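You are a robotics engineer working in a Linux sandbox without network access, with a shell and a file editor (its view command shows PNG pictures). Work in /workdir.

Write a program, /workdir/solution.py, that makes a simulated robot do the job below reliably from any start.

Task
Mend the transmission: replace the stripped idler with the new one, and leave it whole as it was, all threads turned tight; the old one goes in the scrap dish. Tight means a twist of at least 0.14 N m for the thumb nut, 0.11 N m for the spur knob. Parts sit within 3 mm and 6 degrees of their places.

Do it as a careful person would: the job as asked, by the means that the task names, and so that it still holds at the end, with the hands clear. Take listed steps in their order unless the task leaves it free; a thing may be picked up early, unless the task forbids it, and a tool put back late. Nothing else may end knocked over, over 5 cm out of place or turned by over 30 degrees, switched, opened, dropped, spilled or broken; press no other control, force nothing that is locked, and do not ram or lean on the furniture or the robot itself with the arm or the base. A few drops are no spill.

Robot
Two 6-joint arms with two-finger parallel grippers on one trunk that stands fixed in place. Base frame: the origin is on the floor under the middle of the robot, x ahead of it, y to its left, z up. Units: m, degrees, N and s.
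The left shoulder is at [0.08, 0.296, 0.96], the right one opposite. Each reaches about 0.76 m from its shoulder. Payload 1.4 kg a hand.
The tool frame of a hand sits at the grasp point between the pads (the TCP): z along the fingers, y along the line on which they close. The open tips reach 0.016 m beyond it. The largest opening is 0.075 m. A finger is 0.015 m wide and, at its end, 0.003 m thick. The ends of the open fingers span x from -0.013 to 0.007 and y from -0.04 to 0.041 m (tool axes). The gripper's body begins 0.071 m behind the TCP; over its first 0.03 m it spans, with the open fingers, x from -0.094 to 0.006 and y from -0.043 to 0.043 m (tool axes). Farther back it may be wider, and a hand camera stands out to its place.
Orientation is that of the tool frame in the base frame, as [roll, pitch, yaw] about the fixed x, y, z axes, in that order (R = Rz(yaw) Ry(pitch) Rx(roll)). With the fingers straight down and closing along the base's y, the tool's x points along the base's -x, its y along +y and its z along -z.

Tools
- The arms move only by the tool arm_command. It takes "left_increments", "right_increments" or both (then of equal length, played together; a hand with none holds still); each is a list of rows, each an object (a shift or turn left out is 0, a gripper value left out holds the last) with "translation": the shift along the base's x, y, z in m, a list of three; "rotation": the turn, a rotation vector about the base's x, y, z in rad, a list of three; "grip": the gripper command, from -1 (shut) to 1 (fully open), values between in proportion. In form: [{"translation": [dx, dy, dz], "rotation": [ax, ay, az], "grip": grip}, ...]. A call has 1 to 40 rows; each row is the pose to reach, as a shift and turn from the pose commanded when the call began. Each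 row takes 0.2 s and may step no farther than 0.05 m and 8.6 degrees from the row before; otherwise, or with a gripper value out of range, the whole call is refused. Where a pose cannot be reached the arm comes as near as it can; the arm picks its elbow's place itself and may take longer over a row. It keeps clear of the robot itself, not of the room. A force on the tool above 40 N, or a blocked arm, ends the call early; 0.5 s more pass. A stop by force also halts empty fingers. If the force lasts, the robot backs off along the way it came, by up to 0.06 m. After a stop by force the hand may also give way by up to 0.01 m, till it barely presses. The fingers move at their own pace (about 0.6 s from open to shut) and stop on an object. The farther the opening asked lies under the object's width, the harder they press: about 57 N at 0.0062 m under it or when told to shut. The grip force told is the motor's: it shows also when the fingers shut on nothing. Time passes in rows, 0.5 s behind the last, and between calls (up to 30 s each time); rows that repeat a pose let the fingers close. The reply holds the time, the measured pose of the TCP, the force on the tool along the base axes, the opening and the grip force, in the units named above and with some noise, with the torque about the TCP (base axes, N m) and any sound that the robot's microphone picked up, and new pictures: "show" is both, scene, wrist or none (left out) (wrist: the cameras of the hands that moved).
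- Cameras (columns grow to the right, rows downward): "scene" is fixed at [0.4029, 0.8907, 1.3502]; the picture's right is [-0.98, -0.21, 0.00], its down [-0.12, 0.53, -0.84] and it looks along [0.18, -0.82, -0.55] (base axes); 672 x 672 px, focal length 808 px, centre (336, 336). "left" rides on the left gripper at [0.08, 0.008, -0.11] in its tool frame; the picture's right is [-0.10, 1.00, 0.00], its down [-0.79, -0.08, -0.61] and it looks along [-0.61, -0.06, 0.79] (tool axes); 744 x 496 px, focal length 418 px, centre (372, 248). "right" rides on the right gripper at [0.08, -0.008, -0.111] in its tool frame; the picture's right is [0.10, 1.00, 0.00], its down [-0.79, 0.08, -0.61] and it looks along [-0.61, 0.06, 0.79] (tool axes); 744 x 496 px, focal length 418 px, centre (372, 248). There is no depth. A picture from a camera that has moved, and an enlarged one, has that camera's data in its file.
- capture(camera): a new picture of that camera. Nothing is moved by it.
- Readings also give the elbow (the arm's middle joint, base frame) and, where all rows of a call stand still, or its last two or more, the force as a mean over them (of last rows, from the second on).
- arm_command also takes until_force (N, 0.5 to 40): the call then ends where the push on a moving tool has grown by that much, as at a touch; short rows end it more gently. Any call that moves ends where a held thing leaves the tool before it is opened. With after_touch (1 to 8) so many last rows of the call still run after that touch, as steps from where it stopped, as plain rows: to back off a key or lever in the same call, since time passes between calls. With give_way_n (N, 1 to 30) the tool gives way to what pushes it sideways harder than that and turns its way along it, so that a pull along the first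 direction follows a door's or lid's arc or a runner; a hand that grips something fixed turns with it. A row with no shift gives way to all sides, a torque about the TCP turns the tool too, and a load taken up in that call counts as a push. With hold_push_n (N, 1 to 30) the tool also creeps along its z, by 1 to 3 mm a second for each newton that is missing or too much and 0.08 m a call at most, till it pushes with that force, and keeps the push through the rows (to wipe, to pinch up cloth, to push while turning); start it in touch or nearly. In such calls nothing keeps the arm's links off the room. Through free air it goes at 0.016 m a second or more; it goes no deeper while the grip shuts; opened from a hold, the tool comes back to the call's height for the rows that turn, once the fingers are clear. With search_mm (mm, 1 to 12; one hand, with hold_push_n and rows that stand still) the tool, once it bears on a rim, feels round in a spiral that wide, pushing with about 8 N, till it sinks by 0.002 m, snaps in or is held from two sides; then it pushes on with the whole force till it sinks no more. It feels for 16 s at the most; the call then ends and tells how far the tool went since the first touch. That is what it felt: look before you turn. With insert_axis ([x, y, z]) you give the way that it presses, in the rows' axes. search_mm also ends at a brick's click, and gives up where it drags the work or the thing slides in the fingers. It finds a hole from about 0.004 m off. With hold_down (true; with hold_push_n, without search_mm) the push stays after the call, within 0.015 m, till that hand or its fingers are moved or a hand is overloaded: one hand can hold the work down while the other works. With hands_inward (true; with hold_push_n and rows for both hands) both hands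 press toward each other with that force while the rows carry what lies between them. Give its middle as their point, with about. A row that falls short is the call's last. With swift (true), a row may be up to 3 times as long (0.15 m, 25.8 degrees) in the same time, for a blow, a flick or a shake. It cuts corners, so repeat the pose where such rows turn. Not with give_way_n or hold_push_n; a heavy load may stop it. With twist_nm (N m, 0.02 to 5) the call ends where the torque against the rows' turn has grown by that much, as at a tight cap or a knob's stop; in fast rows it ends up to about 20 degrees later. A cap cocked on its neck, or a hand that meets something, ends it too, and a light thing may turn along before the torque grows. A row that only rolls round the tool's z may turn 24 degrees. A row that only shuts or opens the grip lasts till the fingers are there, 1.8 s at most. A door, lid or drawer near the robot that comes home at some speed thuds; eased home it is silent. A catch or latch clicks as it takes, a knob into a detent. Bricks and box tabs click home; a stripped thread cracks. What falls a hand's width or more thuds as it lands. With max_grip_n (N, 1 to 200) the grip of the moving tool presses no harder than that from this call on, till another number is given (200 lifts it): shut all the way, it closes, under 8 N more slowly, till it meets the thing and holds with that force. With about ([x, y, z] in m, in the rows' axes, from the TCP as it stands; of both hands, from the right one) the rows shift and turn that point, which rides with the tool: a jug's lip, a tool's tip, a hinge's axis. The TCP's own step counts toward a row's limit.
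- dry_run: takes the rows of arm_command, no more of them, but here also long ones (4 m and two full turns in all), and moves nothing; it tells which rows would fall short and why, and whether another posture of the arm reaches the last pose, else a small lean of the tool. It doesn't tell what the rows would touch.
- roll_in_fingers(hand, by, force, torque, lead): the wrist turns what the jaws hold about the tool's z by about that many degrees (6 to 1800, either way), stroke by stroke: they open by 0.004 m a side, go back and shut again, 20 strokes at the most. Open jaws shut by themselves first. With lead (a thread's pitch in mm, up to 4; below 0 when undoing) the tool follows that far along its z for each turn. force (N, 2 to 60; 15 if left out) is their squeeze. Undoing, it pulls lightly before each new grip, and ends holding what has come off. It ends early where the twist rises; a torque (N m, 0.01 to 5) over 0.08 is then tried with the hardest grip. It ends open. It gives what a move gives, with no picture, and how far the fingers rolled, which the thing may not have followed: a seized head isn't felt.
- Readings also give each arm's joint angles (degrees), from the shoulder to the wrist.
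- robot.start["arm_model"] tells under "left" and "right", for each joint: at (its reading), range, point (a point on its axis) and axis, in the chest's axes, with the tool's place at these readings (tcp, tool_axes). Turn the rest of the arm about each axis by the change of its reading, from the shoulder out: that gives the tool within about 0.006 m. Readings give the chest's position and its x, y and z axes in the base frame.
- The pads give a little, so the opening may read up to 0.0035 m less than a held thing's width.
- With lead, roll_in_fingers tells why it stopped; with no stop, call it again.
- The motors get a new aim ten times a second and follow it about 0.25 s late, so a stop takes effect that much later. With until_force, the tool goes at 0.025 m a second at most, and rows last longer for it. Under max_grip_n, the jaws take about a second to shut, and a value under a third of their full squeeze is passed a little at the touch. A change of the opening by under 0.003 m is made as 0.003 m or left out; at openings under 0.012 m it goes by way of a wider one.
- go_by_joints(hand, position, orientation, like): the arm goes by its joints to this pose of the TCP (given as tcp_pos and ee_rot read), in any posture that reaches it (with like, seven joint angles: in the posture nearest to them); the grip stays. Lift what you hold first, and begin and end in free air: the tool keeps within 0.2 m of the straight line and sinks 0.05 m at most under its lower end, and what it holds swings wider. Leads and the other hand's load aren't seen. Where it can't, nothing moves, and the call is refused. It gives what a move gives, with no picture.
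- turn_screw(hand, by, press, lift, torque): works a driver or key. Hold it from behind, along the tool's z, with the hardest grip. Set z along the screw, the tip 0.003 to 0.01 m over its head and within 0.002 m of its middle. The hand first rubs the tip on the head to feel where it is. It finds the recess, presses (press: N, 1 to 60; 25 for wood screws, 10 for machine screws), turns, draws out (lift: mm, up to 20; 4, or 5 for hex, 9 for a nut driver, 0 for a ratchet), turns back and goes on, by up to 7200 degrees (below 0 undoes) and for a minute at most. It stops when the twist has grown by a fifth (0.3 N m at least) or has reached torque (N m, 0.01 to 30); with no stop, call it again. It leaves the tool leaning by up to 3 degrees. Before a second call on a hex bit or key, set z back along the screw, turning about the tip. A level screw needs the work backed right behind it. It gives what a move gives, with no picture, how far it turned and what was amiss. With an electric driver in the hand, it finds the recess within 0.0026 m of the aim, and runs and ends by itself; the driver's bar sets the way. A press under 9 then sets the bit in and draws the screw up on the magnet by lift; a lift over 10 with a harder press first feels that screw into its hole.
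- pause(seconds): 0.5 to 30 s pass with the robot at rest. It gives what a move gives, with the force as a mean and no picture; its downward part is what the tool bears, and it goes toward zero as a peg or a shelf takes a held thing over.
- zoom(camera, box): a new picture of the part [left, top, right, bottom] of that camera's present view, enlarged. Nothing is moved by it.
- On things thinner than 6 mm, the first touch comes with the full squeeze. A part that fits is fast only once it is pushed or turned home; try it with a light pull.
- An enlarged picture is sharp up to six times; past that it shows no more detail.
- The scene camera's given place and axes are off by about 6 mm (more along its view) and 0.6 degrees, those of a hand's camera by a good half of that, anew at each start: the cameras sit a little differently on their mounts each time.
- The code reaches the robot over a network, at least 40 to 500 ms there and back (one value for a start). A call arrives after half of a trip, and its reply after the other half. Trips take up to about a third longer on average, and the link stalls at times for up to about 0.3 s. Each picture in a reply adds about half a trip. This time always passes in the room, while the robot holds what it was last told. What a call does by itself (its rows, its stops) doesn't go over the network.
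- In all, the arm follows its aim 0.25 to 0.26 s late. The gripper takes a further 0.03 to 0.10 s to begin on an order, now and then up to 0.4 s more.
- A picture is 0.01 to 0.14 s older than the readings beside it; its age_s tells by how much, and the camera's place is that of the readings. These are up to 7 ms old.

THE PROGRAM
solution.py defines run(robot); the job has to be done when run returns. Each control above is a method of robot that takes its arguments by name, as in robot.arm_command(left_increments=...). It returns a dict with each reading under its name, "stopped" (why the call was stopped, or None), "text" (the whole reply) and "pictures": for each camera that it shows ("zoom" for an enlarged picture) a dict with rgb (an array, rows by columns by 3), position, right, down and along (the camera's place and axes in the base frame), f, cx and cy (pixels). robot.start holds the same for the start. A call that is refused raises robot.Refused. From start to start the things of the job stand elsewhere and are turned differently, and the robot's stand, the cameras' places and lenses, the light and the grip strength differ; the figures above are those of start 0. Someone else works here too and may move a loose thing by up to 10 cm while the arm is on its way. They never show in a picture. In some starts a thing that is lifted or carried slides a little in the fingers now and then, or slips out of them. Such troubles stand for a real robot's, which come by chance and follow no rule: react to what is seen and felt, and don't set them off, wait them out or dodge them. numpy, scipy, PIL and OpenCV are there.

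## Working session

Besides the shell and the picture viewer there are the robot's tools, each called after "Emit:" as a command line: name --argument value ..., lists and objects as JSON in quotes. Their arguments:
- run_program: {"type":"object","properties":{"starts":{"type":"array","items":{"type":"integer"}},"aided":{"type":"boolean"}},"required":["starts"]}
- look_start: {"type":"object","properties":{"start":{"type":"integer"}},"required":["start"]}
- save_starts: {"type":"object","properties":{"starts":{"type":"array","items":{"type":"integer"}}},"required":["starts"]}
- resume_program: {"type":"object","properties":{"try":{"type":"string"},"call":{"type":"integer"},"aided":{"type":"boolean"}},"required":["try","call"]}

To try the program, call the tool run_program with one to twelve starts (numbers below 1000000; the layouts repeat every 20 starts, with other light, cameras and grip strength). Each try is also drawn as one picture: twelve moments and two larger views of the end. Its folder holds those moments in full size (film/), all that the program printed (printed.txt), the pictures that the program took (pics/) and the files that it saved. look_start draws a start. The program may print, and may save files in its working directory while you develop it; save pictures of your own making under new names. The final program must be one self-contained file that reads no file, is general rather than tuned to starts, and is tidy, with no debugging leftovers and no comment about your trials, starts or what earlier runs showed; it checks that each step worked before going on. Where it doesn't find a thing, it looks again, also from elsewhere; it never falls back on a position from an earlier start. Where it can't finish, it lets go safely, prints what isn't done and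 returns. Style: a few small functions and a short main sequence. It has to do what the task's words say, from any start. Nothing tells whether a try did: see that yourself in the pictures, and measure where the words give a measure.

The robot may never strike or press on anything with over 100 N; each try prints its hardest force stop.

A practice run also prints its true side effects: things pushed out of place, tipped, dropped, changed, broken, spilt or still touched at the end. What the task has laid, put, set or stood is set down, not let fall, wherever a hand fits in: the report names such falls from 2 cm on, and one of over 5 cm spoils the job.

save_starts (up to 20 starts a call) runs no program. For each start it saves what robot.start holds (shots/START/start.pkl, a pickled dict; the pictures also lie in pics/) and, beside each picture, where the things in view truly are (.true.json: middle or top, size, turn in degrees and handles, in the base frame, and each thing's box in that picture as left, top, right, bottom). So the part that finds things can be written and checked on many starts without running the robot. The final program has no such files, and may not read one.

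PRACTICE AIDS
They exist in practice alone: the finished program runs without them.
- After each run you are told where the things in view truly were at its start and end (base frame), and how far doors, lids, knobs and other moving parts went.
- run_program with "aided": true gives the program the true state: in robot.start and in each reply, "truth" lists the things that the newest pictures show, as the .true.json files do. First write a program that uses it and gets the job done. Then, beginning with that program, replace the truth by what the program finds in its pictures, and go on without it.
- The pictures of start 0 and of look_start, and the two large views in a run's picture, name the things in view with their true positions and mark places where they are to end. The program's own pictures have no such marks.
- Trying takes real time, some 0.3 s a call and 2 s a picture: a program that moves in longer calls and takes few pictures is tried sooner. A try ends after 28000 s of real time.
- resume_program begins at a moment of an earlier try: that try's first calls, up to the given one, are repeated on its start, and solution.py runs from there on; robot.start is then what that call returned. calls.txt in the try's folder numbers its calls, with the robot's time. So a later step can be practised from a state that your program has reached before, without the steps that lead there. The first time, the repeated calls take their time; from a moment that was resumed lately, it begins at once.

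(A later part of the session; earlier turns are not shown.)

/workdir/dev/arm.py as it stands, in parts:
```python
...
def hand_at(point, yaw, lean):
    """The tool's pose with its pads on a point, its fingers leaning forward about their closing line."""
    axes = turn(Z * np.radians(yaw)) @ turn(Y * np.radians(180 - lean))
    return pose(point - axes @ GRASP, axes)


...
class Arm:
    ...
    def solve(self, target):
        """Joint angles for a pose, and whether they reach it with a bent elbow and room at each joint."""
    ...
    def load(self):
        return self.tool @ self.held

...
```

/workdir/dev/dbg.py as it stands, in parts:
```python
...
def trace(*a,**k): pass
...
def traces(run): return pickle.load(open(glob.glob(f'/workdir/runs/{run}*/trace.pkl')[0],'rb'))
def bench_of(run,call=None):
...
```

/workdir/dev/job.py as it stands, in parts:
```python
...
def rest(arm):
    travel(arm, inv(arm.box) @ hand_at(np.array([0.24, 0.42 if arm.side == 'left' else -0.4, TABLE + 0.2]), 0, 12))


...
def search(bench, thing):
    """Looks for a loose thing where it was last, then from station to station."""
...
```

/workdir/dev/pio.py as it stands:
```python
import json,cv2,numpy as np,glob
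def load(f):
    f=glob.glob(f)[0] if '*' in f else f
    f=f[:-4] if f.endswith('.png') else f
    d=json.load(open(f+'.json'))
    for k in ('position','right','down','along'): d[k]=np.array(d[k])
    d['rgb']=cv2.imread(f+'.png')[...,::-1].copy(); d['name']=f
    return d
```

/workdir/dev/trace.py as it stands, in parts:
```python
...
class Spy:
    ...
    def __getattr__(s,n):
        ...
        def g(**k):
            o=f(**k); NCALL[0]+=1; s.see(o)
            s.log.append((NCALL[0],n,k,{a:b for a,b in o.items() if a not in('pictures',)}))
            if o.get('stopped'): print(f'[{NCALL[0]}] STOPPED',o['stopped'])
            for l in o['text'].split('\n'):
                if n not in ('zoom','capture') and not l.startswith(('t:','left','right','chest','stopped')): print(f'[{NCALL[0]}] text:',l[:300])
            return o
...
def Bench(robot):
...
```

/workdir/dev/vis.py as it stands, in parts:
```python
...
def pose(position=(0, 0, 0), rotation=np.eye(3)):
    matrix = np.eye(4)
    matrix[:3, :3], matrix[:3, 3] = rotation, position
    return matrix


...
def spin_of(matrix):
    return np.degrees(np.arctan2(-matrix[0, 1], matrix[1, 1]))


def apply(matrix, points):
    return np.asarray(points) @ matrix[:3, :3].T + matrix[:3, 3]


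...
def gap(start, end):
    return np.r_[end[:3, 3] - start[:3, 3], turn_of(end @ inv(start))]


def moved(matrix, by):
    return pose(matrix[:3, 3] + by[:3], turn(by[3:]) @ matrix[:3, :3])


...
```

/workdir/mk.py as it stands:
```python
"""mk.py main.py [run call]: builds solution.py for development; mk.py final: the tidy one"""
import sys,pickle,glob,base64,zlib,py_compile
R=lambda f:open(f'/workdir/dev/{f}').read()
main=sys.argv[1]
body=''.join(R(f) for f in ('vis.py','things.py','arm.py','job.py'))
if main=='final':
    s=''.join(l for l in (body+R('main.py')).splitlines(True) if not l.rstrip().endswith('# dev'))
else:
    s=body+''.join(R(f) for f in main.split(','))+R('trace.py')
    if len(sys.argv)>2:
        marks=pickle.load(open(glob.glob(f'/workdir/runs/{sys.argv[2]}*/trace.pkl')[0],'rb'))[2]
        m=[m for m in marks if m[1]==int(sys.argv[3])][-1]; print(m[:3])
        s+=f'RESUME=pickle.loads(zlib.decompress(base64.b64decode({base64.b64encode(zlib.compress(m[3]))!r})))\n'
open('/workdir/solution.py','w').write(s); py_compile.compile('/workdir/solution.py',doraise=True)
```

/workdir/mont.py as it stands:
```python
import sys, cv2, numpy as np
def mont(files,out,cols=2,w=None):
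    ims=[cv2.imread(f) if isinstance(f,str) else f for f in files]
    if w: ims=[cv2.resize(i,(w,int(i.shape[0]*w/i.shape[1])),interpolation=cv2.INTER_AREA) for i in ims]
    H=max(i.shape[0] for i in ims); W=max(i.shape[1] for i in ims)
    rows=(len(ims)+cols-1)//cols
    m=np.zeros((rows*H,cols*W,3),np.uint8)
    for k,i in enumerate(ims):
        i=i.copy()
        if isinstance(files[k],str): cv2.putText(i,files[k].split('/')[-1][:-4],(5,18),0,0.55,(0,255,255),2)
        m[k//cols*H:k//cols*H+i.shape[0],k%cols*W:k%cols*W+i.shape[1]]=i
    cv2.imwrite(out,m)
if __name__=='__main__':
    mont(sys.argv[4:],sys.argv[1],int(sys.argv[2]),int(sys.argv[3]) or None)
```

```bash
cd /workdir; ls runs/022_start7; for s in 7 19; do echo "=== $s"; cut -c1-200 runs/022_start$s/log.txt | grep -v -e 'pull' | awk 'NR>18' | head -16; cut -c1-200 runs/022_start$s/log.txt | tail -28 | head -14; done
```

```text
calls.txt
film
film.png
log.txt
pics
printed.txt
solution.py
trace.pkl
=== 7
[24] #12 n28 f418 share 0.97 d [-0.4 -0.1  0.6] [-0.  -0.1  0. ]
[24] #13 n1 f418 share 0.32 d [ 0.3 22.1  8.5] [ 2.3  1.6 -1. ]
[26] #14 n28 f418 share 0.97 d [ 0.4 -2.2 -1.1] [-0.1 -0.1 -0.2]
[26] #15 n1 f418 share 0.64 d [ 7.5  1.7 -0.6] [-0.9  2.9 -0.2]
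[26] found scrap dish [ 102.1 -195.     0. ] 167.8 err [0.1 2.  0.5] yaw -99.0 tilt 0
[26] == step 5
[27] take hold spur knob 20 [-90, -75, -60, -45, -30, -15, 0, 15, 30, 45]
[29] #16 n28 f418 share 0.83 d [-1.2 -1.3 -0.3] [ 0.   0.2 -0.3]
[44] grip spur knob | l t55 pads [-1.1 29.9 69.9] lag [ 50.7 115.3  -2. ] -12.7 F [0.8 0.2 0. ] Tz 0.02 w 22.8 sq 53.9
[51] grip spur knob | l t69 pads [-0.9 40.8 71.5] lag [ 45.9 115.2  -0.9] -12.7 F [0.6 0.6 1.2] Tz -0.03 w 21.7 sq 53.7
[52] STOPPED stopped in row 4 (left hand): the held thing left the tool; the commanded pose is now the measured one
[52] MISHAP the left arm was stopped: stopped in row 4 (left hand): the held thing left the tool; the commanded pose is now the measured one | l t71 pads [ 51.4 141.2  72.4] lag [0. 0. 0.] 0.0 F [ 0.1
   truth idler [ -36. -155.    9.] 34.0 0; transmission cover [ 0.  0. 35.] -90.0 0; spur gear [ 0. 30. 56.] -90.0 0; thumb nut [ 0. 70. 53.] -86.0 0; thumb nut [  0. -70.  53.] -90.0 0; spur knob [ 0
[56] take hold spur knob 20 [-90, -75, -60, -45, -30, -15, 0, 15, 30, 45]
[58] #17 n28 f418 share 0.78 d [-0.9 -2.   0.2] [-0.1 -0.  -0.1]
[65] grip spur knob | l t84 pads [-0.6 30.7 70.3] lag [0.1 1.3 1. ] -0.2 F [-2.6  0.7  1.1] Tz 0.00 w 22.4 sq 53.9
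[116] grip spur knob | l t217 pads [-0.3 30.7 75.3] lag [-0.3  0.6 -0.5] -0.0 F [-1.4 -0.2 -0.1] Tz 0.04 w 22.4 sq 53.8
[118] pull 1.1 | l t222 pads [-0.3 33.7 76.5] lag [ -0.3   3.7 -13.3] 0.4 F [  0.7   1.8 -12.2] Tz -0.10 w 22.4 sq 54.2
[121] grip spur knob | l t229 pads [-0.1 31.1 75.8] lag [-0.8  1.1 -1. ] 0.1 F [-1.7 -0.3 -0.3] Tz 0.02 w 22.8 sq 53.8
[123] pull 1.4 | l t234 pads [-0.4 33.6 77.4] lag [ -0.4   3.6 -12.8] 0.3 F [  2.2   0.1 -11.5] Tz -0.07 w 22.8 sq 53.8
[126] grip spur knob | l t240 pads [-0.2 30.4 76.3] lag [-0.4  1.3 -0.2] 0.2 F [-1.6 -1.   1.1] Tz 0.02 w 22.4 sq 53.9
[128] pull 0.7 | l t246 pads [ 0.2 33.7 77.5] lag [  0.2   3.7 -13.1] 0.4 F [  1.2   2.2 -11.9] Tz -0.07 w 22.4 sq 54.0
[131] grip spur knob | l t252 pads [ 0.1 30.7 77.3] lag [-0.8  0.6 -0.2] 0.0 F [-1.4 -1.3 -0.1] Tz 0.00 w 22.8 sq 54.9
[133] pull 9.7 | l t257 pads [-0.7 35.  86.9] lag [-0.6  5.  -4.1] 0.2 F [-4.5  2.5 -1. ] Tz 0.04 w 22.8 sq 53.4
[134] pull 21.8 | l t258 pads [-1.4 33.4 99. ] lag [-1.2  3.4 -4. ] 0.0 F [ 0.3  0.9 -2. ] Tz 0.00 w 22.8 sq 53.6
[135] == holding spur knob
[137] #18 n2 f1946 share 0.05 d [-0.1 -0.  -0.1] [ 0.1 -0.1 -0. ]
[137] MISHAP the spur knob does not sit well in the fingers | l t262 pads [-104.8   52.7   43.9] lag [ 0.9  2.4 10.6] 0.5 F [0.7 0.3 1.7] Tz 0.00 w 22.8 sq 53.5
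   truth idler [ -36. -155.    9.] 34.0 0; transmission cover [ 0.  0. 35.] -90.0 0; spur gear [ 0. 30. 56.] -90.0 0; thumb nut [ 0. 70. 53.] -86.0 0; thumb nut [  0. -70.  53.] -90.0 0; spur knob [-1
[140] == holding spur knob
=== 19
[24] #12 n1 f418 share 0.91 d [10.3  8.1 -4.6] [-1.2  3.7 -2.3]
[24] found scrap dish [ -20.4 -206.8    0. ] 21.7 err [2.6 1.2 0.5] yaw 111.0 tilt 0
[24] == step 5
[25] take hold spur knob 20 [-90, -75, -60, -45, -30, -15, 0, 15, 30, 45]
[27] #13 n28 f418 share 0.87 d [-1.4 -1.5  0.8] [-0.1 -0.  -0.1]
[40] grip spur knob | l t49 pads [-1.8 29.8 69.6] lag [ 52.8 127.8  -0. ] -12.7 F [ 0.6 -0.3  2. ] Tz -0.05 w 22.9 sq 49.9
[41] STOPPED stopped in row 7 (left hand): the held thing left the tool; the commanded pose is now the measured one
[41] MISHAP the left arm was stopped: stopped in row 7 (left hand): the held thing left the tool; the commanded pose is now the measured one | l t51 pads [ 54.9 152.5  68.8] lag [0. 0. 0.] 0.0 F [0.2 
   truth idler [135.   6.   9.] -149.0 0; transmission cover [ 0.  0. 35.] -90.0 0; spur gear [ 0. 30. 56.] -90.0 0; thumb nut [ 0. 70. 54.] -69.0 0; thumb nut [  0. -70.  53.] -90.0 0; spur knob [ 0.
[45] take hold spur knob 20 [-90, -75, -60, -45, -30, -15, 0, 15, 30, 45]
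[47] #14 n28 f418 share 0.83 d [-0.9 -1.   0.1] [-0.1 -0.   0. ]
[54] grip spur knob | l t64 pads [-0.8 29.8 71.2] lag [-1.8  2.3  1.1] -0.1 F [ 0.8 -0.1  0. ] Tz 0.03 w 22.9 sq 50.1
[58] grip spur knob | l t74 pads [-0.3 30.3 70.7] lag [-0.4  0.3 -0.6] 0.2 F [-0.4  0.3 -0.5] Tz 0.02 w 22.6 sq 50.0
[63] grip spur knob | l t86 pads [-0.2 31.1 72.1] lag [-0.6  2.1  0.6] 0.1 F [-2.2 -0.3  0. ] Tz 0.01 w 22.9 sq 49.9
[67] grip spur knob | l t96 pads [-0.2 30.5 71.8] lag [-0.2  0.5 -0.3] -0.0 F [-1.1  0.   0.4] Tz 0.03 w 22.6 sq 50.2
[72] grip spur knob | l t108 pads [-0.3 31.  72.9] lag [0.2 2.  0.6] 0.1 F [-0.3  0.1 -0.8] Tz 0.06 w 22.9 sq 49.8
[108] grip spur knob | l t196 pads [-0.1 30.7 75.4] lag [-0.1  0.6 -0.1] 0.3 F [-0.6 -0.4  1. ] Tz -0.02 w 22.9 sq 50.0
[110] pull 1.6 | l t201 pads [-1.2 32.9 77.1] lag [ -1.    3.  -12.3] 0.4 F [  0.1   0.1 -15.6] Tz 0.00 w 22.9 sq 50.0
[112] grip spur knob | l t206 pads [-0.4 30.4 75. ] lag [-0.4  0.4 -0.9] 0.1 F [-1.  -0.3  0.2] Tz 0.01 w 22.6 sq 50.0
[114] pull 1.2 | l t211 pads [-1.6 32.6 76.7] lag [ -1.5   2.6 -13.1] 0.2 F [ -1.5   3.1 -11.5] Tz -0.09 w 22.6 sq 50.4
[118] grip spur knob | l t219 pads [ 0.1 29.8 76.1] lag [1.8 0.1 0.6] 0.3 F [1.  0.  0.4] Tz 0.00 w 22.9 sq 49.7
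[120] pull 1.2 | l t223 pads [-0.8 32.9 77.6] lag [ -0.6   2.9 -12.6] 0.3 F [  1.1   1.7 -10.2] Tz -0.09 w 22.9 sq 49.9
[123] grip spur knob | l t230 pads [ 0.  30.8 76.3] lag [ 0.7  1.5 -0.7] -0.1 F [-0.8 -0.2  0.6] Tz 0.00 w 22.6 sq 49.9
[125] pull 9.9 | l t235 pads [-0.7 32.8 87. ] lag [-0.6  2.8 -3.6] -0.1 F [-0.5 -0.2 -1.8] Tz -0.03 w 22.6 sq 49.9
[126] pull 22.1 | l t236 pads [-0.1 32.1 99.1] lag [-0.1  2.1 -3.4] -0.1 F [ 0.9  0.4 -1.4] Tz -0.06 w 22.6 sq 50.0
[127] == holding spur knob
[129] #15 n2 f1996 share 0.14 d [ 0.4 -1.   1. ] [-0.1 -0.3  0. ]
[129] MISHAP the spur knob does not sit well in the fingers | l t239 pads [-103.9   51.3   44.7] lag [ 1.9  1.  12. ] 0.4 F [-0.8  0.4  1.4] Tz -0.02 w 22.6 sq 50.0
   truth idler [135.   6.   9.] -149.0 0; transmission cover [ 0.  0. 35.] -90.0 0; spur gear [ 0. 30. 56.] -90.0 0; thumb nut [ 0. 70. 54.] -69.0 0; thumb nut [  0. -70.  53.] -90.0 0; spur knob [-10
[132] == holding spur knob
```

```bash
cd /workdir && for s in 3 10 13; do echo "=== $s"; grep -n -B22 -m1 MISHAP runs/022_start$s/log.txt | cut -c1-190; done
```

```text
=== 3
310-[628]   feel 4 [  2.  -69.4  53.3] 135.5 | l t1170 pads [  2.3 -69.   62. ] lag [ 1.6 -0.4  5.4] 0.7 F [-2.7  0.3  2.1] Tz 0.05 w 18.2 sq 50.1
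311-[629]   feel 5 [  1.9 -70.2  53.5] 135.3 | l t1171 pads [  2.2 -69.8  62.2] lag [ 2.6 -1.1  8.6] 0.6 F [ 1.3 -1.1  4.6] Tz 0.01 w 18.2 sq 49.7
312-[630]   feel 6 [  2.9 -69.7  54. ] 135.1 | l t1173 pads [  3.2 -69.3  62.8] lag [ 5.1 -0.   9.2] 0.4 F [ 6.5 -2.8  1.5] Tz -0.09 w 18.2 sq 49.6
313-[631]   feel 7 [  1.9 -70.9  53.3] 135.1 | l t1174 pads [  2.2 -70.5  62. ] lag [ 5.5 -0.7 11.4] 0.3 F [-3.6  0.4  2.8] Tz -0.03 w 18.2 sq 49.2
314-[632]   feel 8 [  1.9 -71.1  53.4] 135.0 | l t1175 pads [  2.2 -70.7  62.1] lag [ 6.3 -1.  14.5] 0.2 F [ 0.7 -0.6  5. ] Tz -0.05 w 18.2 sq 50.3
315-[633]   feel 9 [  2.2 -71.3  53.8] 135.2 | l t1176 pads [  2.5 -70.9  62.5] lag [ 7.7 -3.  15. ] 0.2 F [ 8.1 -3.2  4.4] Tz -0.08 w 18.2 sq 50.1
316-[634]   feel 10 [  2.6 -70.1  52.9] 135.3 | l t1178 pads [  3.  -69.7  61.6] lag [ 9.5 -3.9 17.1] 0.3 F [-3.6  1.5  3.8] Tz -0.06 w 18.2 sq 49.8
317-[635]   slide [  5.3 -70.9  52.9] | l t1179 pads [  5.4 -70.4  61.7] lag [ 3.7 -1.1 21. ] -0.3 F [-8.3  4.3  5.4] Tz -0.06 w 18.2 sq 50.0
318-[636]   slide [  6.9 -71.8  52.9] | l t1181 pads [  7.  -71.3  61.7] lag [ 5.2 -2.  25. ] -0.2 F [-4.2  2.8  8.1] Tz -0.06 w 18.2 sq 49.7
319-[637]   slide [  9.9 -71.7  49.1] | l t1182 pads [  9.9 -71.3  57.8] lag [ 7.9 -2.  25.1] -0.4 F [-0.6  0.3  9.2] Tz -0.06 w 18.2 sq 49.7
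320-[638]   slide [ 12.4 -71.8  44.1] | l t1184 pads [ 12.3 -71.4  52.9] lag [10.3 -2.1 24.2] -0.1 F [-9.2  4.9  8. ] Tz -0.08 w 18.2 sq 50.1
321-[639]   slide [ 12.8 -72.7  44.3] | l t1185 pads [ 12.7 -72.3  53. ] lag [10.7 -3.  28.3] -0.1 F [-7.3  3.2  8.9] Tz -0.08 w 18.2 sq 49.7
322-[640]   slide [ 13.9 -71.   44.5] | l t1187 pads [ 13.8 -70.6  53.2] lag [11.7 -1.2 32.5] 0.0 F [ 4.7 -1.5  9.9] Tz -0.05 w 18.2 sq 49.9
323-[640] home? -7.5
324-[644] #53 n24 f418 share 0.77 d [-1.  -0.5 -0.3] [-0.3 -0.  -0.3]
325-   truth thumb nut [ 0. 70. 53.] 22.0 0; thumb nut [ 98. -71.  10.] -90.0 90;
326-[645] #54 n2 f1910 share 0.17 d [-3.7  1.2 -3.1] [-0. -0. -0.]
327-[645] height: not seen
328-[645] == step 16
329-[645] take hold right thumb nut 20 [45, 30, 15, 0, -15, -30, -45, -60, -75, -90]
330-[647] #55 n24 f418 share 0.77 d [ 1.  -1.2 -1.1] [-0.2  0.1 -0. ]
331-[656] grip right thumb nut | l t1201 pads [ -0.9 -69.1  61.2] lag [-1.3  2.  -3.6] 0.5 F [ 1.9 -0.7  0.4] Tz 0.02 w 5.3 sq 49.9
332:[656] MISHAP the fingers missed the right thumb nut | l t1201 pads [ -0.9 -69.1  61.2] lag [-1.3  2.  -3.6] 0.5 F [ 1.9 -0.7  0.4] Tz 0.02 w 5.3 sq 49.9
=== 10
428-[877]   feel 4 [ 0.9 29.3 71.8] 135.3 | l t1598 pads [ 2.  30.4 79. ] lag [ 1.5 -1.4  8.6] 0.9 F [ 8.1 -4.3  3.2] Tz 0.02 w 22.3 sq 47.0
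429-[878]   feel 5 [ 1.4 29.1 70.8] 134.9 | l t1600 pads [ 2.5 30.3 78. ] lag [ 3.  -2.5 10.6] 0.4 F [-3.3  3.   2.8] Tz -0.04 w 22.3 sq 46.7
430-[879]   feel 6 [ 2.1 30.3 71. ] 135.0 | l t1600 pads [ 3.3 31.4 78.2] lag [ 4.3 -1.4 13.8] 0.2 F [-0.3 -0.3  3.8] Tz 0.00 w 22.3 sq 47.1
431-[880]   feel 7 [ 1.8 28.1 70.2] 135.0 | l t1602 pads [ 2.9 29.2 77.3] lag [ 5.7 -2.4 16. ] 0.0 F [-1.4  1.3  6.4] Tz -0.09 w 22.3 sq 46.7
432-[881]   feel 8 [ 2.2 28.9 70.4] 135.5 | l t1603 pads [ 3.3 30.  77.5] lag [ 7.6 -2.6 16.2] 0.4 F [-5.4  3.8  3.2] Tz -0.10 w 22.3 sq 47.4
433-[882]   feel 9 [ 2.6 29.4 70.5] 135.6 | l t1605 pads [ 3.7 30.5 77.7] lag [ 9.4 -3.9 19.3] 0.5 F [-7.1  4.8  2.2] Tz -0.06 w 22.3 sq 47.3
434-[883]   feel 10 [ 2.8 29.1 70.8] 135.5 | l t1606 pads [ 3.9 30.2 77.9] lag [10.5 -4.9 22.6] 0.5 F [ 3.1 -2.   8.6] Tz -0.04 w 22.3 sq 47.0
435-[884]   feel 11 [ 2.  28.9 70.2] 135.2 | l t1607 pads [ 3.2 30.  77.3] lag [11.7 -6.7 22. ] 0.2 F [-8.9  5.   4. ] Tz 0.04 w 22.3 sq 46.8
436-[885]   feel 12 [ 2.4 30.8 70.2] 135.7 | l t1609 pads [ 3.5 32.  77.3] lag [15.  -5.5 25. ] 0.6 F [-5.7  3.6  4.3] Tz -0.12 w 22.3 sq 46.7
437-[886]   feel 13 [ 1.  28.9 69.7] 135.4 | l t1610 pads [ 2.1 30.  76.9] lag [16.8 -6.3 27.5] 0.5 F [-7.   4.6  7. ] Tz -0.14 w 22.3 sq 46.9
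438-[887]   slide [ 4.1 28.2 70.2] | l t1612 pads [ 5.1 29.3 77.3] lag [ 3.4 -1.2 31.9] -0.2 F [0.  0.5 9.3] Tz -0.09 w 22.3 sq 46.8
439-[888]   slide [ 6.  28.5 69.5] | l t1613 pads [ 6.9 29.6 76.7] lag [ 5.1 -0.9 35.2] -0.3 F [-5.1  3.6 10.5] Tz -0.09 w 22.3 sq 46.9
440-[889]   slide [ 7.8 28.4 69.4] | l t1615 pads [ 8.7 29.5 76.6] lag [ 7.  -1.  39.1] -0.2 F [-0.2 -1.3 11.2] Tz -0.07 w 22.3 sq 47.1
441-[889] home? 0.4
442-[893] #73 n28 f418 share 0.63 d [-2.4  0.8 -1.6] [-0.  -0.2 -0.2]
443-   truth spur knob [147. 138.  12.] 54.0 90;
444-[894] #74 n2 f1683 share 0.07 d [-1.4 -2.7 -3.4] [ 0.2 -0.1 -0. ]
445-[894] height: not seen
446-[894] == step 19
447-[894] take hold spur knob 20 [45, 30, 15, 0, -15, -30, -45, -60, -75, -90]
448-[896] #75 n28 f418 share 0.73 d [ 0.9 -0.7  0. ] [0.1 0.2 0.1]
449-[904] grip spur knob | l t1629 pads [-0.6 30.  74.9] lag [-0.5  1.  -0.6] 0.9 F [-6.8  3.9  0. ] Tz -0.01 w 5.3 sq 59.9
450:[904] MISHAP the fingers missed the spur knob | l t1629 pads [-0.6 30.  74.9] lag [-0.5  1.  -0.6] 0.9 F [-6.8  3.9  0. ] Tz -0.01 w 5.3 sq 59.9
=== 13
250-[545] == over left thumb nut
251-[546]   feel 0 [-0.1 70.3 58.3] 135.2 | l t937 pads [ 0.1 70.5 68.6] lag [0.7 2.5 0.8] -0.0 F [-3.7  2.1  0.5] Tz 0.02 w 18.8 sq 50.9
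252-[547]   feel 1 [ 1.  70.3 54. ] 135.3 | l t938 pads [ 1.3 70.5 64.4] lag [ 1.9  2.7 -0.5] 0.1 F [-9.6  3.8  0.1] Tz 0.00 w 18.8 sq 50.8
253-[548]   feel 2 [ 0.9 68.7 53.4] 135.1 | l t939 pads [ 1.1 68.9 63.7] lag [2.2 1.2 1.9] 0.0 F [ 5.  -1.9  3.6] Tz 0.01 w 18.8 sq 51.1
254-[549]   feel 3 [ 1.9 69.  53.6] 134.8 | l t941 pads [ 2.  69.3 63.9] lag [ 4.2 -0.   5.1] -0.3 F [ 2.8 -0.5  2.6] Tz -0.06 w 18.8 sq 50.8
255-[550]   feel 4 [ 1.9 69.2 53.3] 135.0 | l t942 pads [ 2.  69.4 63.7] lag [ 5.2 -0.5  7.8] -0.3 F [ 1.4 -0.1  2.7] Tz 0.00 w 18.8 sq 51.1
256-[551]   feel 5 [ 1.8 69.4 53.1] 135.0 | l t942 pads [ 2.  69.6 63.4] lag [ 6.2 -0.9 10.5] -0.3 F [-0.1  0.7  4.6] Tz 0.00 w 18.8 sq 50.7
257-[552]   feel 6 [ 1.2 68.3 52.9] 134.9 | l t944 pads [ 1.4 68.5 63.3] lag [ 7.2 -1.8 10.4] -0.5 F [-8.   4.8  2.1] Tz -0.05 w 18.8 sq 50.2
258-[553]   slide [ 3.4 68.  53.2] | l t946 pads [ 3.5 68.2 63.5] lag [ 4.1  0.4 14.6] -0.6 F [1.8 0.1 3.3] Tz -0.06 w 18.8 sq 51.1
259-[554]   slide [ 5.6 69.1 53. ] | l t947 pads [ 5.6 69.4 63.3] lag [ 6.2  1.6 18.4] -0.4 F [-1.2  0.9  5.7] Tz -0.06 w 18.8 sq 50.5
260-[555]   slide [ 7.5 66.3 50. ] | l t949 pads [ 7.4 66.5 60.4] lag [ 7.9 -1.3 19.4] -0.7 F [-6.3  3.4  6.7] Tz -0.06 w 18.8 sq 51.7
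261-[556]   slide [ 7.9 66.7 49.9] | l t950 pads [ 7.7 66.9 60.2] lag [ 8.2 -0.8 23.3] -0.7 F [-6.1  2.7  6.4] Tz -0.04 w 18.8 sq 50.9
262-[557]   slide [ 9.2 67.3 50.2] | l t952 pads [ 9.1 67.5 60.5] lag [ 9.5 -0.3 27.6] -0.8 F [ 2.9 -0.8  7.9] Tz -0.07 w 18.8 sq 50.9
263-[557] home? -1.8
264-[561] #43 n22 f418 share 0.77 d [-0.7  0.  -1.2] [0.1 0.5 0.1]
265-   truth thumb nut [58. 41. 10.] 1.0 50; thumb nut [-148.   46.    7.] -91.0 0;
266-[562] #44 n2 f1996 share 0.13 d [ 0.6 -0.   0.5] [-0.1 -0.  -0. ]
267-[562] height: not seen
268-[562] == step 14
269-[562] take hold left thumb nut 20 [45, 30, 15, 0, -15, -30, -45, -60, -75, -90]
270-[564] #45 n22 f418 share 0.71 d [3.3 1.6 2.2] [ 0.  -0.2  0.1]
271-[572] grip left thumb nut | l t965 pads [ 0.2 69.7 63.3] lag [1.7 1.5 1.1] -0.1 F [-0.7 -0.1  0.9] Tz 0.00 w 0.0 sq 39.7
272:[572] MISHAP the fingers missed the left thumb nut | l t965 pads [ 0.2 69.7 63.3] lag [1.7 1.5 1.1] -0.1 F [-0.7 -0.1  0.9] Tz 0.00 w 0.0 sq 39.7
```

```bash
cd /workdir && cat > dev/g7.py <<'EOF'
import sys; sys.path.insert(0,'/workdir/dev')
from dbg import *
np.set_printoptions(precision=0)
TR,log,marks=traces(sys.argv[1])
a,b=int(sys.argv[2]),int(sys.argv[3])
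st=pickle.loads(marks[0][3]); cmd={d['side']:d['command'] for d in st['arms']}
for n,name,k,o in log:
    for s in ('left','right'):
        rows=k.get(s+'_increments')
        if not rows: continue
        rd=pose(o[s+'_tcp_pos'],Rotation.from_euler('xyz',o[s+'_ee_rot'],degrees=True).as_matrix())
        cmd[s]=moved(cmd[s],np.r_[rows[-1]['translation'],rows[-1]['rotation']])
        g=gap(cmd[s],rd)
        if a<=n<=b: print(n,s[0],len(rows),'cmd',cmd[s][:3,3]*1e3,f'{spin_of(cmd[s]):.0f}','off',g[:3]*1e3,np.degrees(g[3:]),'q',np.array(o[s+'_joint angles']),[l[:200] for l in o['text'].split('\n') if not l.startswith(('t:','left_','right_','chest','stops so'))] or '')
        if o['stopped']: cmd[s]=rd
EOF
python3 dev/g7.py 022_start7 1 33; python3 - <<'EOF'
import pickle
TR,log,m=pickle.load(open('/workdir/runs/022_start7/trace.pkl','rb'))
print(log[27][3]['text']); print(log[27][3].keys())
import glob
s=pickle.load(open(glob.glob('/workdir/shots/7/start.pkl')[0],'rb')); print(s['arm_model']['left']['range'], s['arm_model']['right']['range'])
EOF
```

```text
1 r 12 cmd [ 237. -400.  950.] 0 off [-2.  2. -2.] [-0.  1. -0.] q [-28. -16.   0. 125.  61.  85. -27.] ["right joints allow a turn about the tool's z of: [160.0, -90.0]"]
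2 l 5 cmd [346. 183. 946.] -15 off [-1. -0. -1.] [-0.  1.  0.] q [ 22.   7.   0. 104.  57.  91.   7.] ["left joints allow a turn about the tool's z of: [130.0, -110.0]"]
4 l 7 cmd [243. 353. 939.] -21 off [ 3.  0. -1.] [ 1. -0.  0.] q [-15. -19.   0. 129.  60.  82. -35.] ["left joints allow a turn about the tool's z of: [80.0, -170.0]"]
6 l 8 cmd [154. 169. 940.] -1 off [ 54. 113.  -0.] [ -0.  -1. -12.] q [  6. -30.   0. 135.  63.  87.  -7.] ["left hand out of reach, approached as far as the arm can: row 4 (row 4: the arm would meet the robot's body; short by 0.027 m and 3.0 degrees)", "left joints allow a turn about the tool's z of: [100.0, 0.0]"]
8 l 7 cmd [309. 148. 858.] -21 off [ 52. 118.   1.] [ -0.  -1. -12.] q [  7.  11.   0. 121.  37.  84. -26.] ["left joints allow a turn about the tool's z of: [90.0, -150.0]"]
10 l 9 cmd [359. 181. 859.] -71 off [ 54. 116.   1.] [ -1.  -1. -12.] q [  1.  21.   0. 106.  50.  76. -82.] ["left joints allow a turn about the tool's z of: [30.0, -210.0]"]
12 l 11 cmd [239. 423. 957.] 0 off [ 54. 116.  -0.] [  0.  -1. -13.] q [-46.  11.   0.  96.  65.  78. -57.] ["left joints allow a turn about the tool's z of: [60.0, -180.0]"]
13 r 12 cmd [ 187.  -36. 1033.] 38 off [-1.  1. -1.] [-0.  0. -0.] q [66. -2.  0. 95. 70. 99. 27.] ["right joints allow a turn about the tool's z of: [90.0, -150.0]"]
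15 r 5 cmd [ 266.   11. 1001.] 35 off [-1. -0. -0.] [-0. -0. -0.] q [56. 23.  0. 71. 76. 93. 21.] ["right joints allow a turn about the tool's z of: [100.0, -140.0]"]
17 r 5 cmd [298.  47. 938.] 34 off [-4.  0. -2.] [-1.  0.  0.] q [55. 35.  0. 68. 69. 93. 21.] ["right joints allow a turn about the tool's z of: [100.0, -140.0]"]
19 r 5 cmd [333.  77. 871.] 34 off [ 0. -2.  2.] [-0. -0. -0.] q [53. 48.  0. 60. 63. 93. 19.] ["right joints allow a turn about the tool's z of: [100.0, -140.0]"]
21 r 7 cmd [248. -55. 926.] 31 off [ 2.  2. -2.] [-0. -0.  0.] q [ 51.  11.   0. 105.  56.  92.  19.] ["right joints allow a turn about the tool's z of: [100.0, -140.0]"]
23 r 3 cmd [248. -58. 927.] 31 off [ 2.  2. -2.] [-0. -0.  0.] q [ 51.  10.   0. 105.  56.  92.  19.] ["right joints allow a turn about the tool's z of: [100.0, -140.0]"]
25 r 4 cmd [ 241. -128.  926.] 25 off [1. 3. 0.] [-0. -0.  0.] q [ 42.  -2.   0. 118.  55.  92.  17.] ["right joints allow a turn about the tool's z of: [100.0, -140.0]"]
27 r 9 cmd [ 220. -393.  952.] -5 off [-1.  0. -1.] [-0.  0. -0.] q [-30. -18.   0. 125.  65.  84. -24.] ["right joints allow a turn about the tool's z of: [160.0, -100.0]"]
28 l 14 cmd [362. 184. 846.] -90 off [ 54. 118.   1.] [ -1.  -2. -12.] q [  -4.   24.    0.  105.   54.   69. -108.] ["left joints allow a turn about the tool's z of: [10.0, -230.0]"]
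30 l 1 cmd [361. 183. 833.] -91 off [ 55. 117.   1.] [ -1.  -2. -12.] q [  -4.   26.    0.  106.   52.   69. -108.] ["left joints allow a turn about the tool's z of: [10.0, -230.0]"]
31 l 2 cmd [330. 119. 833.] -84 off [ 55. 120.  -3.] [ -1.  -2. -12.] q [  7.  20.   0. 116.  43.  68. -89.] ["left joints allow a turn about the tool's z of: [20.0, -220.0]"]
32 l 1 cmd [317.  88. 835.] -81 off [ 54. 117.  -2.] [ -1.  -2. -13.] q [ 14.  18.   0. 118.  40.  69. -79.] ["left joints allow a turn about the tool's z of: [30.0, -210.0]"]
33 l 1 cmd [311.  76. 835.] -79 off [ 53. 117.  -3.] [ -1.  -2. -13.] q [ 16.  17.   0. 119.  38.  69. -75.] ["left joints allow a turn about the tool's z of: [40.0, -200.0]"]
t: 41.2
left_tcp_pos: [0.4161, 0.3024, 0.8471]
left_ee_rot: [176.9, 21.5, 76.5]
left_wrist_force: [-2.2, 0.4, 0.5]
left_ft_torque: [0.02, 0.01, 0.03]
left_grip_width: 0.0369
left_grasp_force: 0.0
left_joint angles: [-3.9, 24.5, 0.0, 104.7, 54.4, 68.6, -107.5]
left_elbow: [0.189, 0.309, 1.2002]
right_tcp_pos: [0.2197, -0.3931, 0.9503]
right_ee_rot: [177.7, 9.7, 174.5]
right_wrist_force: [-0.6, 2.0, 0.1]
right_ft_torque: [-0.05, 0.01, 0.0]
right_grip_width: 0.0749
right_grasp_force: 0.1
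right_joint angles: [-30.1, -17.6, 0.0, 125.2, 64.6, 83.8, -24.4]
right_elbow: [0.0081, -0.27, 1.2121]
left joints allow a turn about the tool's z of: [10.0, -230.0]
chest position: [-0.0002, 0.0001, 0.96]
chest axes: [[1.0, 0.0, 0.0], [0.0, 1.0, 0.0], [0.0, 0.0, 1.0]]
dict_keys(['stopped', 'text', 't', 'left_tcp_pos', 'left_ee_rot', 'left_wrist_force', 'left_ft_torque', 'left_grip_width', 'left_grasp_force', 'left_joint angles', 'left_elbow', 'right_tcp_pos', 'right_ee_rot', 'right_wrist_force', 'right_ft_torque', 'right_grip_width', 'right_grasp_force', 'right_joint angles', 'right_elbow', "left joints allow a turn about the tool's z of", 'chest position', 'chest axes', 'truth'])
[[-148.0, 173.0], [-88.0, 118.0], [0.0, 0.0], [2.0, 175.0], [-88.0, 88.0], [2.0, 178.0], [-118.0, 118.0]] [[-148.0, 173.0], [-88.0, 118.0], [0.0, 0.0], [2.0, 175.0], [-88.0, 88.0], [2.0, 178.0], [-118.0, 118.0]]
```

```bash
cd /workdir && for s in 0 1 3 4 5 6 8 9 10 13 19; do echo "=== $s"; python3 dev/g7.py 022_start$s 1 2000 | grep 'out of reach' | sed -e 's/, "left joints.*//' -e 's/, "right joints.*//' -e 's/hand out of reach, approached as far as the arm can//' | cut -c1-230 | head -2; done
```

```text
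=== 0
=== 1
366 l 1 cmd [262. 143. 760.] -30 off [-1.  1. 26.] [-0. -1.  0.] q [ 38.  10.   0. 144.  10.  92.   7.] ["left : row 1 (row 1: the arm would meet the robot's body; short by 0.021 m and 1.0 degrees)"
367 l 1 cmd [262. 143. 746.] -30 off [-1.  2. 41.] [-1. -2.  0.] q [ 38.  10.   0. 144.  10.  92.   7.] ["left : row 1 (row 1: the arm would meet the robot's body; short by 0.014 m and 1.0 degrees)"
=== 3
=== 4
35 r 11 cmd [ 224. -307.  925.] -2 off [ 6.  2. -1.] [ 0. -0.  0.] q [ -4. -24.   0. 135.  56.  87.  -1.] ["right : row 10 (row 10: the arm would meet the robot's body; short by 0.005 m and 0.0 degrees)"
37 r 6 cmd [ 363. -318.  916.] -3 off [-133.   13.    8.] [ 0. -1.  1.] q [ -4. -24.   0. 135.  57.  87.  -2.] ["right : row 1 (row 1: the arm would meet the robot's body; short by 0.011 m and 1.0 degrees)"
=== 5
375 l 1 cmd [278. 239. 774.] -16 off [ 1. -2. 25.] [-1. -0. -0.] q [ 16.  -4.   0. 155.   5.  90.  -0.] ["left : row 1 (row 1: the arm would meet the robot's body; short by 0.022 m and 1.0 degrees)"
376 l 1 cmd [277. 240. 760.] -16 off [ 2. -3. 39.] [-1. -1. -0.] q [ 16.  -4.   0. 155.   5.  90.  -0.] ["left : row 1 (row 1: the arm would meet the robot's body; short by 0.014 m and 0.0 degrees)"
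=== 6
315 l 12 cmd [260. 138. 781.] -32 off [ 2. -2. 11.] [ 0. -0.  0.] q [ 42.   8.   0. 144.   8.  96.   9.] ["left : row 12 (row 12: the arm would meet the robot's body; short by 0.012 m and 0.0 degrees)"
317 l 1 cmd [262. 137. 759.] -32 off [ 1. -2. 33.] [-0. -1.  0.] q [ 42.   8.   0. 144.   9.  96.   9.] ["left : row 1 (row 1: the arm would meet the robot's body; short by 0.021 m and 1.0 degrees)"
=== 8
342 l 11 cmd [259. 240. 782.] -15 off [ 1. -1.  6.] [-0. -0. -0.] q [ 18.  -1.   0. 155.   8.  92.   2.] ["left : row 11 (row 11: the arm would meet the robot's body; short by 0.004 m and 0.0 degrees)"
344 l 1 cmd [260. 239. 761.] -15 off [-0. -0. 27.] [-0. -1. -0.] q [ 18.  -1.   0. 155.   8.  92.   2.] ["left : row 1 (row 1: the arm would meet the robot's body; short by 0.021 m and 0.0 degrees)"
=== 9
344 l 11 cmd [258. 253. 784.] -15 off [ 2. -1. 10.] [ 0. -1.  0.] q [ 16.  -6.   0. 158.   7.  93.   0.] ["left : row 11 (row 11: the arm would meet the robot's body; short by 0.009 m and 0.0 degrees)"
346 l 1 cmd [259. 253. 762.] -15 off [ 1. -1. 31.] [-1. -1.  0.] q [ 16.  -6.   0. 158.   7.  93.   0.] ["left : row 1 (row 1: the arm would meet the robot's body; short by 0.021 m and 1.0 degrees)"
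=== 10
487 r 1 cmd [338. 129. 748.] 45 off [ 2. 17. 32.] [ 4. -1.  0.] q [58. 54.  0. 72. 30. 95. 12.] ["right : row 1 (row 1: the arm can't take that pose from this posture; short by 0.0 m and 4.0 degrees)"
=== 13
=== 19
6 l 8 cmd [152. 160. 941.] 2 off [ 59. 130.   2.] [  2.  -2. -13.] q [  3. -32.   0. 135.  62.  87.  -8.] ["left : row 4 (row 4: the arm would meet the robot's body; short by 0.038 m and 3.0 degrees)"
128 l 11 cmd [249. 193. 785.] -13 off [ 2.  1. 12.] [0. 0. 0.] q [ 29.  -5.   0. 156.   6.  94.  16.] ["left : row 11 (row 11: the arm would meet the robot's body; short by 0.011 m and 0.0 degrees)"
```

```bash
cd /workdir && grep -B14 -A14 -m2 thud runs/022_start6/log.txt | cut -c1-180 | grep -v '^\[[0-9]*\] #' | head -60
```

```text
[310] grip right thumb nut | l t615 pads [  0.3 -70.4  61. ] lag [ 0.5 -2.  -1.8] 0.0 F [-1.3  0.   0.1] Tz 0.04 w 18.2 sq 54.8
[312] pull 6.4 | l t620 pads [ -1.1 -66.9  68.3] lag [-1.   3.  -7.8] -0.4 F [-1.4  2.8 -0.9] Tz -0.04 w 18.2 sq 54.8
[313] pull 19.7 | l t621 pads [ -1.5 -68.3  81.6] lag [-1.4  1.5 -6.6] -0.0 F [-1.2  1.7 -0.9] Tz -0.04 w 18.2 sq 54.9
[314] == holding right thumb nut
[316] in hand right thumb nut [-0.7  0.3  0.3 -0.5 -0.5 -0. ] err [1.5 2.  1.2] yaw -164.0 tilt 1
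[333] down right thumb nut [-151.7   36.2   40.2] | l t638 pads [-150.6   35.6   49.3] lag [  6.7 -10.2 256.1] 1.8 F [-0.5 -0.3 -2.3] Tz 0.01 w 18.2 sq 54.9
[335] == step 9
[335] take hold cover 20 [-90]
[349] grip cover | l t655 pads [-0.4 -0.4 38. ] lag [-66.5   7.6 302.9] 28.8 F [ 1.5 -0.4  2.2] Tz -0.03 w 54.2 sq 54.6
[351] == holding cover
[353] in hand cover [-0.8 -0.4 -0.4  0.2  0.4  0.1] err [4.1 6.4 1.3] yaw 29.0 tilt 4
[370] down cover [-165.2  225.   169.8] | l t682 pads [-164.6  225.3  183.2] lag [-462.3   65.2 1247.3] -154.9 F [-0.7  1.  -2.1] Tz -0.01 w 54.2 sq 54.3
[371] text: heard: thud
[372] == step 10
[380] found scrap dish [  55.4 -351.9    0. ] 34.3 err [ -3.6 -12.9   0.5] yaw -57.0 tilt 0
[381] take hold stripped idler 20 [-90, -80]
[394] grip stripped idler | l t710 pads [-0.4  7.3 41.2] lag [-36.7  72.7 172.9] 25.9 F [0.4 0.  5. ] Tz 0.00 w 13.6 sq 54.8
[397] in hand stripped idler [ 1.1  0.2  0.7 -0.6 -1.5  6.5] err [1.7 2.1 0.2] yaw 10.0 tilt 9
[414] down stripped idler [-182.1  172.6  185.4] | l t736 pads [-185.8  171.5  203.4] lag [-282.2  565.  1337.1] -144.4 F [-0.4  0.6 -2.3] Tz -0.01 w 13.6 sq 55.3
[415] text: heard: thud
[446] MISHAP the stripped idler was not found | r t768 pads [  83.3 -407.8  172.2] lag [ 0.9 -0.5 -0.7] 0.4 F [-3.2  0.1  0.1] Tz 0.01 w 74.9 sq 0.0
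   truth top gear [ 0. 30. 40.] -90.0 0; output gear [  0. -29.  31.] -90.0 0; idler [-105. -145.    9.] -52.0 0; transmission cover [-175.  228.   10.] 45.0 0; spur gear [-106.  -
[452] found scrap dish [  52.3 -347.5    0. ] 33.9 err [-6.7 -8.5  0.5] yaw -57.0 tilt 0
[482] MISHAP the stripped idler was not found | r t806 pads [  82.4 -408.5  174.1] lag [-0.  -1.2  1.2] 0.2 F [-3.5 -0.6 -0.7] Tz 0.02 w 74.9 sq 0.1
   truth top gear [ 0. 30. 40.] -90.0 0; output gear [  0. -29.  31.] -90.0 0; idler [-105. -145.    9.] -52.0 0; transmission cover [-175.  228.   10.] 45.0 0; spur gear [-106.  -
[488] found scrap dish [  52.9 -347.3    0. ] 34.0 err [-6.1 -8.3  0.5] yaw -57.0 tilt 0
```

```bash
cd /workdir && cat > dev/x9.py <<'EOF'


def run(robot):
    import re
    bench = Bench(robot)
    rest(bench.right)
    arm = bench.left
    out = []
    xs = np.arange(0.40, 0.10, -0.01)
    for z in (0.008, 0.06, 0.11, 0.2):
        for y in (-0.1, 0, 0.1, 0.2, 0.3, 0.4, 0.5, 0.6):
            for yaw, lean in ((0, 12), (0, 20), (0, 35), (-45, 20), (45, 20), (-90, 20), (-30, 12)):
                rows = []
                for x in xs:
                    way = gap(arm.command, arm.box @ hand_at(np.array([x, y, z]), yaw, lean))
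                    rows.append({'translation': way[:3].tolist(), 'rotation': way[3:].tolist()})
                r = robot.dry_run(left_increments=rows)
                out.append((z, y, yaw, lean, r['text']))
    pickle.dump(out, open('map.pkl', 'wb'))
EOF
sed -i "s/if n not in ('zoom','capture') and not l.startswith(('t:','left','right','chest','stopped'))/if n not in ('zoom','capture','dry_run') and not l.startswith(('t:','left_','right_','left joints','right joints','chest','stop'))/" dev/trace.py && python3 mk.py x9.py
```

```text
(no output)
```

Emit:
run_program --starts '[1]' --aided true

```text
start 1: the program ran to its end; ended at 33 s after 225 calls; force stops 0; side effects: none; picture: runs/023_start1/film.png
truly, at the start (base frame, m): idler middle [0.286, 0.04, 0.749], turned -134.0 degrees; transmission cover middle [0.41, 0.102, 0.775], turned -90.0 degrees; spur gear middle [0.41, 0.132, 0.796], turned -90.0 degrees; thumb nut middle [0.41, 0.172, 0.793], turned -90.0 degrees; thumb nut middle [0.41, 0.032, 0.793], turned -90.0 degrees; spur knob middle [0.41, 0.132, 0.81], turned -90.0 degrees; gear scrap top [0.442, -0.207, 0.744], turned -76.0 degrees; scrap dish middle [0.442, -0.207, 0.752], turned -76.0 degrees
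truly, at the end (base frame, m): idler middle [0.286, 0.04, 0.749], turned -134.0 degrees; transmission cover middle [0.41, 0.102, 0.775], turned -90.0 degrees; spur gear middle [0.41, 0.132, 0.796], turned -90.0 degrees; thumb nut middle [0.41, 0.172, 0.793], turned -90.0 degrees; thumb nut middle [0.41, 0.032, 0.793], turned -90.0 degrees; spur knob middle [0.41, 0.132, 0.81], turned -90.0 degrees; gear scrap top [0.442, -0.207, 0.744], turned -76.0 degrees; scrap dish middle [0.442, -0.207, 0.752], turned -76.0 degrees
```

```bash
cd /workdir && python3 - <<'EOF'
import pickle,glob
out=pickle.load(open(sorted(glob.glob('/workdir/runs/*/map.pkl'))[-1],'rb'))
for i in (1,22,24): print(out[i][:4],out[i][4][:700],'\n')
EOF
```

```text
(0.008, -0.1, 0, 20) left hand would fall short: row 11, 12, 13, 14, 15, 16, 17, 18, 19, 20, 21, 22, 23, 24, 25, 26, 27, 28, 29, 30, 31 (row 11: the arm would meet the robot's body; short by 0.007 m and 0.0 degrees; no clear posture reaches the last pose from here) 

(0.008, 0.2, 0, 20) left hand would fall short: row 11, 12, 13, 14, 15, 16, 17, 18, 19, 20, 21, 22, 23, 24, 25, 26, 27, 28, 29, 30, 31 (row 11: the arm would meet the robot's body; short by 0.007 m and 0.0 degrees; no clear posture reaches the last pose from here) 

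(0.008, 0.2, -45, 20) left hand would fall short: row 15, 16, 17, 18, 19, 20, 21, 22, 23, 24, 25, 26, 27, 28, 29, 30, 31 (row 15: the arm would meet the robot's body; short by 0.005 m and 0.0 degrees; no clear posture reaches the last pose from here) 
```

```bash
cd /workdir && cat > dev/g8.py <<'EOF'
import sys,re; sys.path.insert(0,'/workdir/dev')
from dbg import *
out=pickle.load(open(sorted(glob.glob('/workdir/runs/*/map.pkl'))[-1],'rb'))
b=bench_of('022_start1',0); A=b.left; A.errors*=0
import collections
T=collections.defaultdict(list); rec=[]
for z,y,yaw,lean,t in out:
    m=re.search(r"\(row (\d+): ([^;]*); short by ([\d.]+) m",t)
    if not m: T[z,y].append('   -  '); continue
    x=0.40-0.01*(int(m[1])-1)+float(m[3]); body='body' in m[2]
    T[z,y].append(f"{x*1e3:4.0f}{' ' if body else '?'} ")
    if body:
        H=hand_at(np.array([x,y,z]),yaw,lean); q,ok=A.solve(H); H=A.box@H
        rec.append((z,y,yaw,lean,x,*apply(H,[0.11,0,-0.12]),*np.degrees(q)))
print('            0,12  0,20  0,35  -45   45   -90   -30,12')
for k,v in T.items(): print(f'{k[0]:5} {k[1]:5}',''.join(v))
pickle.dump(rec,open('/tmp/rec.pkl','wb'))
EOF
python3 dev/g8.py
```

```text
            0,12  0,20  0,35  -45   45   -90   -30,12
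0.008  -0.1  292   307   325   265   278   228   275  
0.008     0  292   308   325   264   277   228   275  
0.008   0.1  292   308   325   264   278   228   275  
0.008   0.2  292   307   325   265   279   228   275  
0.008   0.3  292   308   325   264   278   228   275  
0.008   0.4  292   307   325   230   277   292?  215  
0.008   0.5    -     -     -   187   278   420?  175  
0.008   0.6    -     -     -   179?    -   465?    -  
 0.06  -0.1  184   192   325   227   226   226   211  
 0.06     0  184   193   325   227   226   226   211  
 0.06   0.1  184   192   325   227   226   226   210  
 0.06   0.2  184   221   325   227   226   226   210  
 0.06   0.3  234   245   325   227   226   226   210  
 0.06   0.4  184   199   325   227   226   292?  211  
 0.06   0.5    -     -     -   145?    -   419?  159  
 0.06   0.6    -     -     -   178?    -   462?    -  
 0.11  -0.1  404?  175   178   201   422?  208   193  
 0.11     0  174   175   179   202   202   208   192  
 0.11   0.1  174   175   179   202   202   208   193  
 0.11   0.2  174   175   209   221   202   208   229  
 0.11   0.3  256   270   270   202   202   208   193  
 0.11   0.4  174   175   178   201   239   292?  193  
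 0.11   0.5    -     -     -   145?    -   418?    -  
 0.11   0.6    -     -     -   178?    -   459?    -  
  0.2  -0.1  474?  423?    -     -   502?  414?  466? 
  0.2     0  112   127   145     -   179?    -     -  
  0.2   0.1    -     -     -     -   145?    -     -  
  0.2   0.2  117   122   135   189   115     -     -  
  0.2   0.3  189   228   276   170   167   178   154  
  0.2   0.4  120   125   138   120   189   292?  121  
  0.2   0.5    -     -     -   145?    -   417?    -  
  0.2   0.6    -     -     -   179?    -   492?    -  
```

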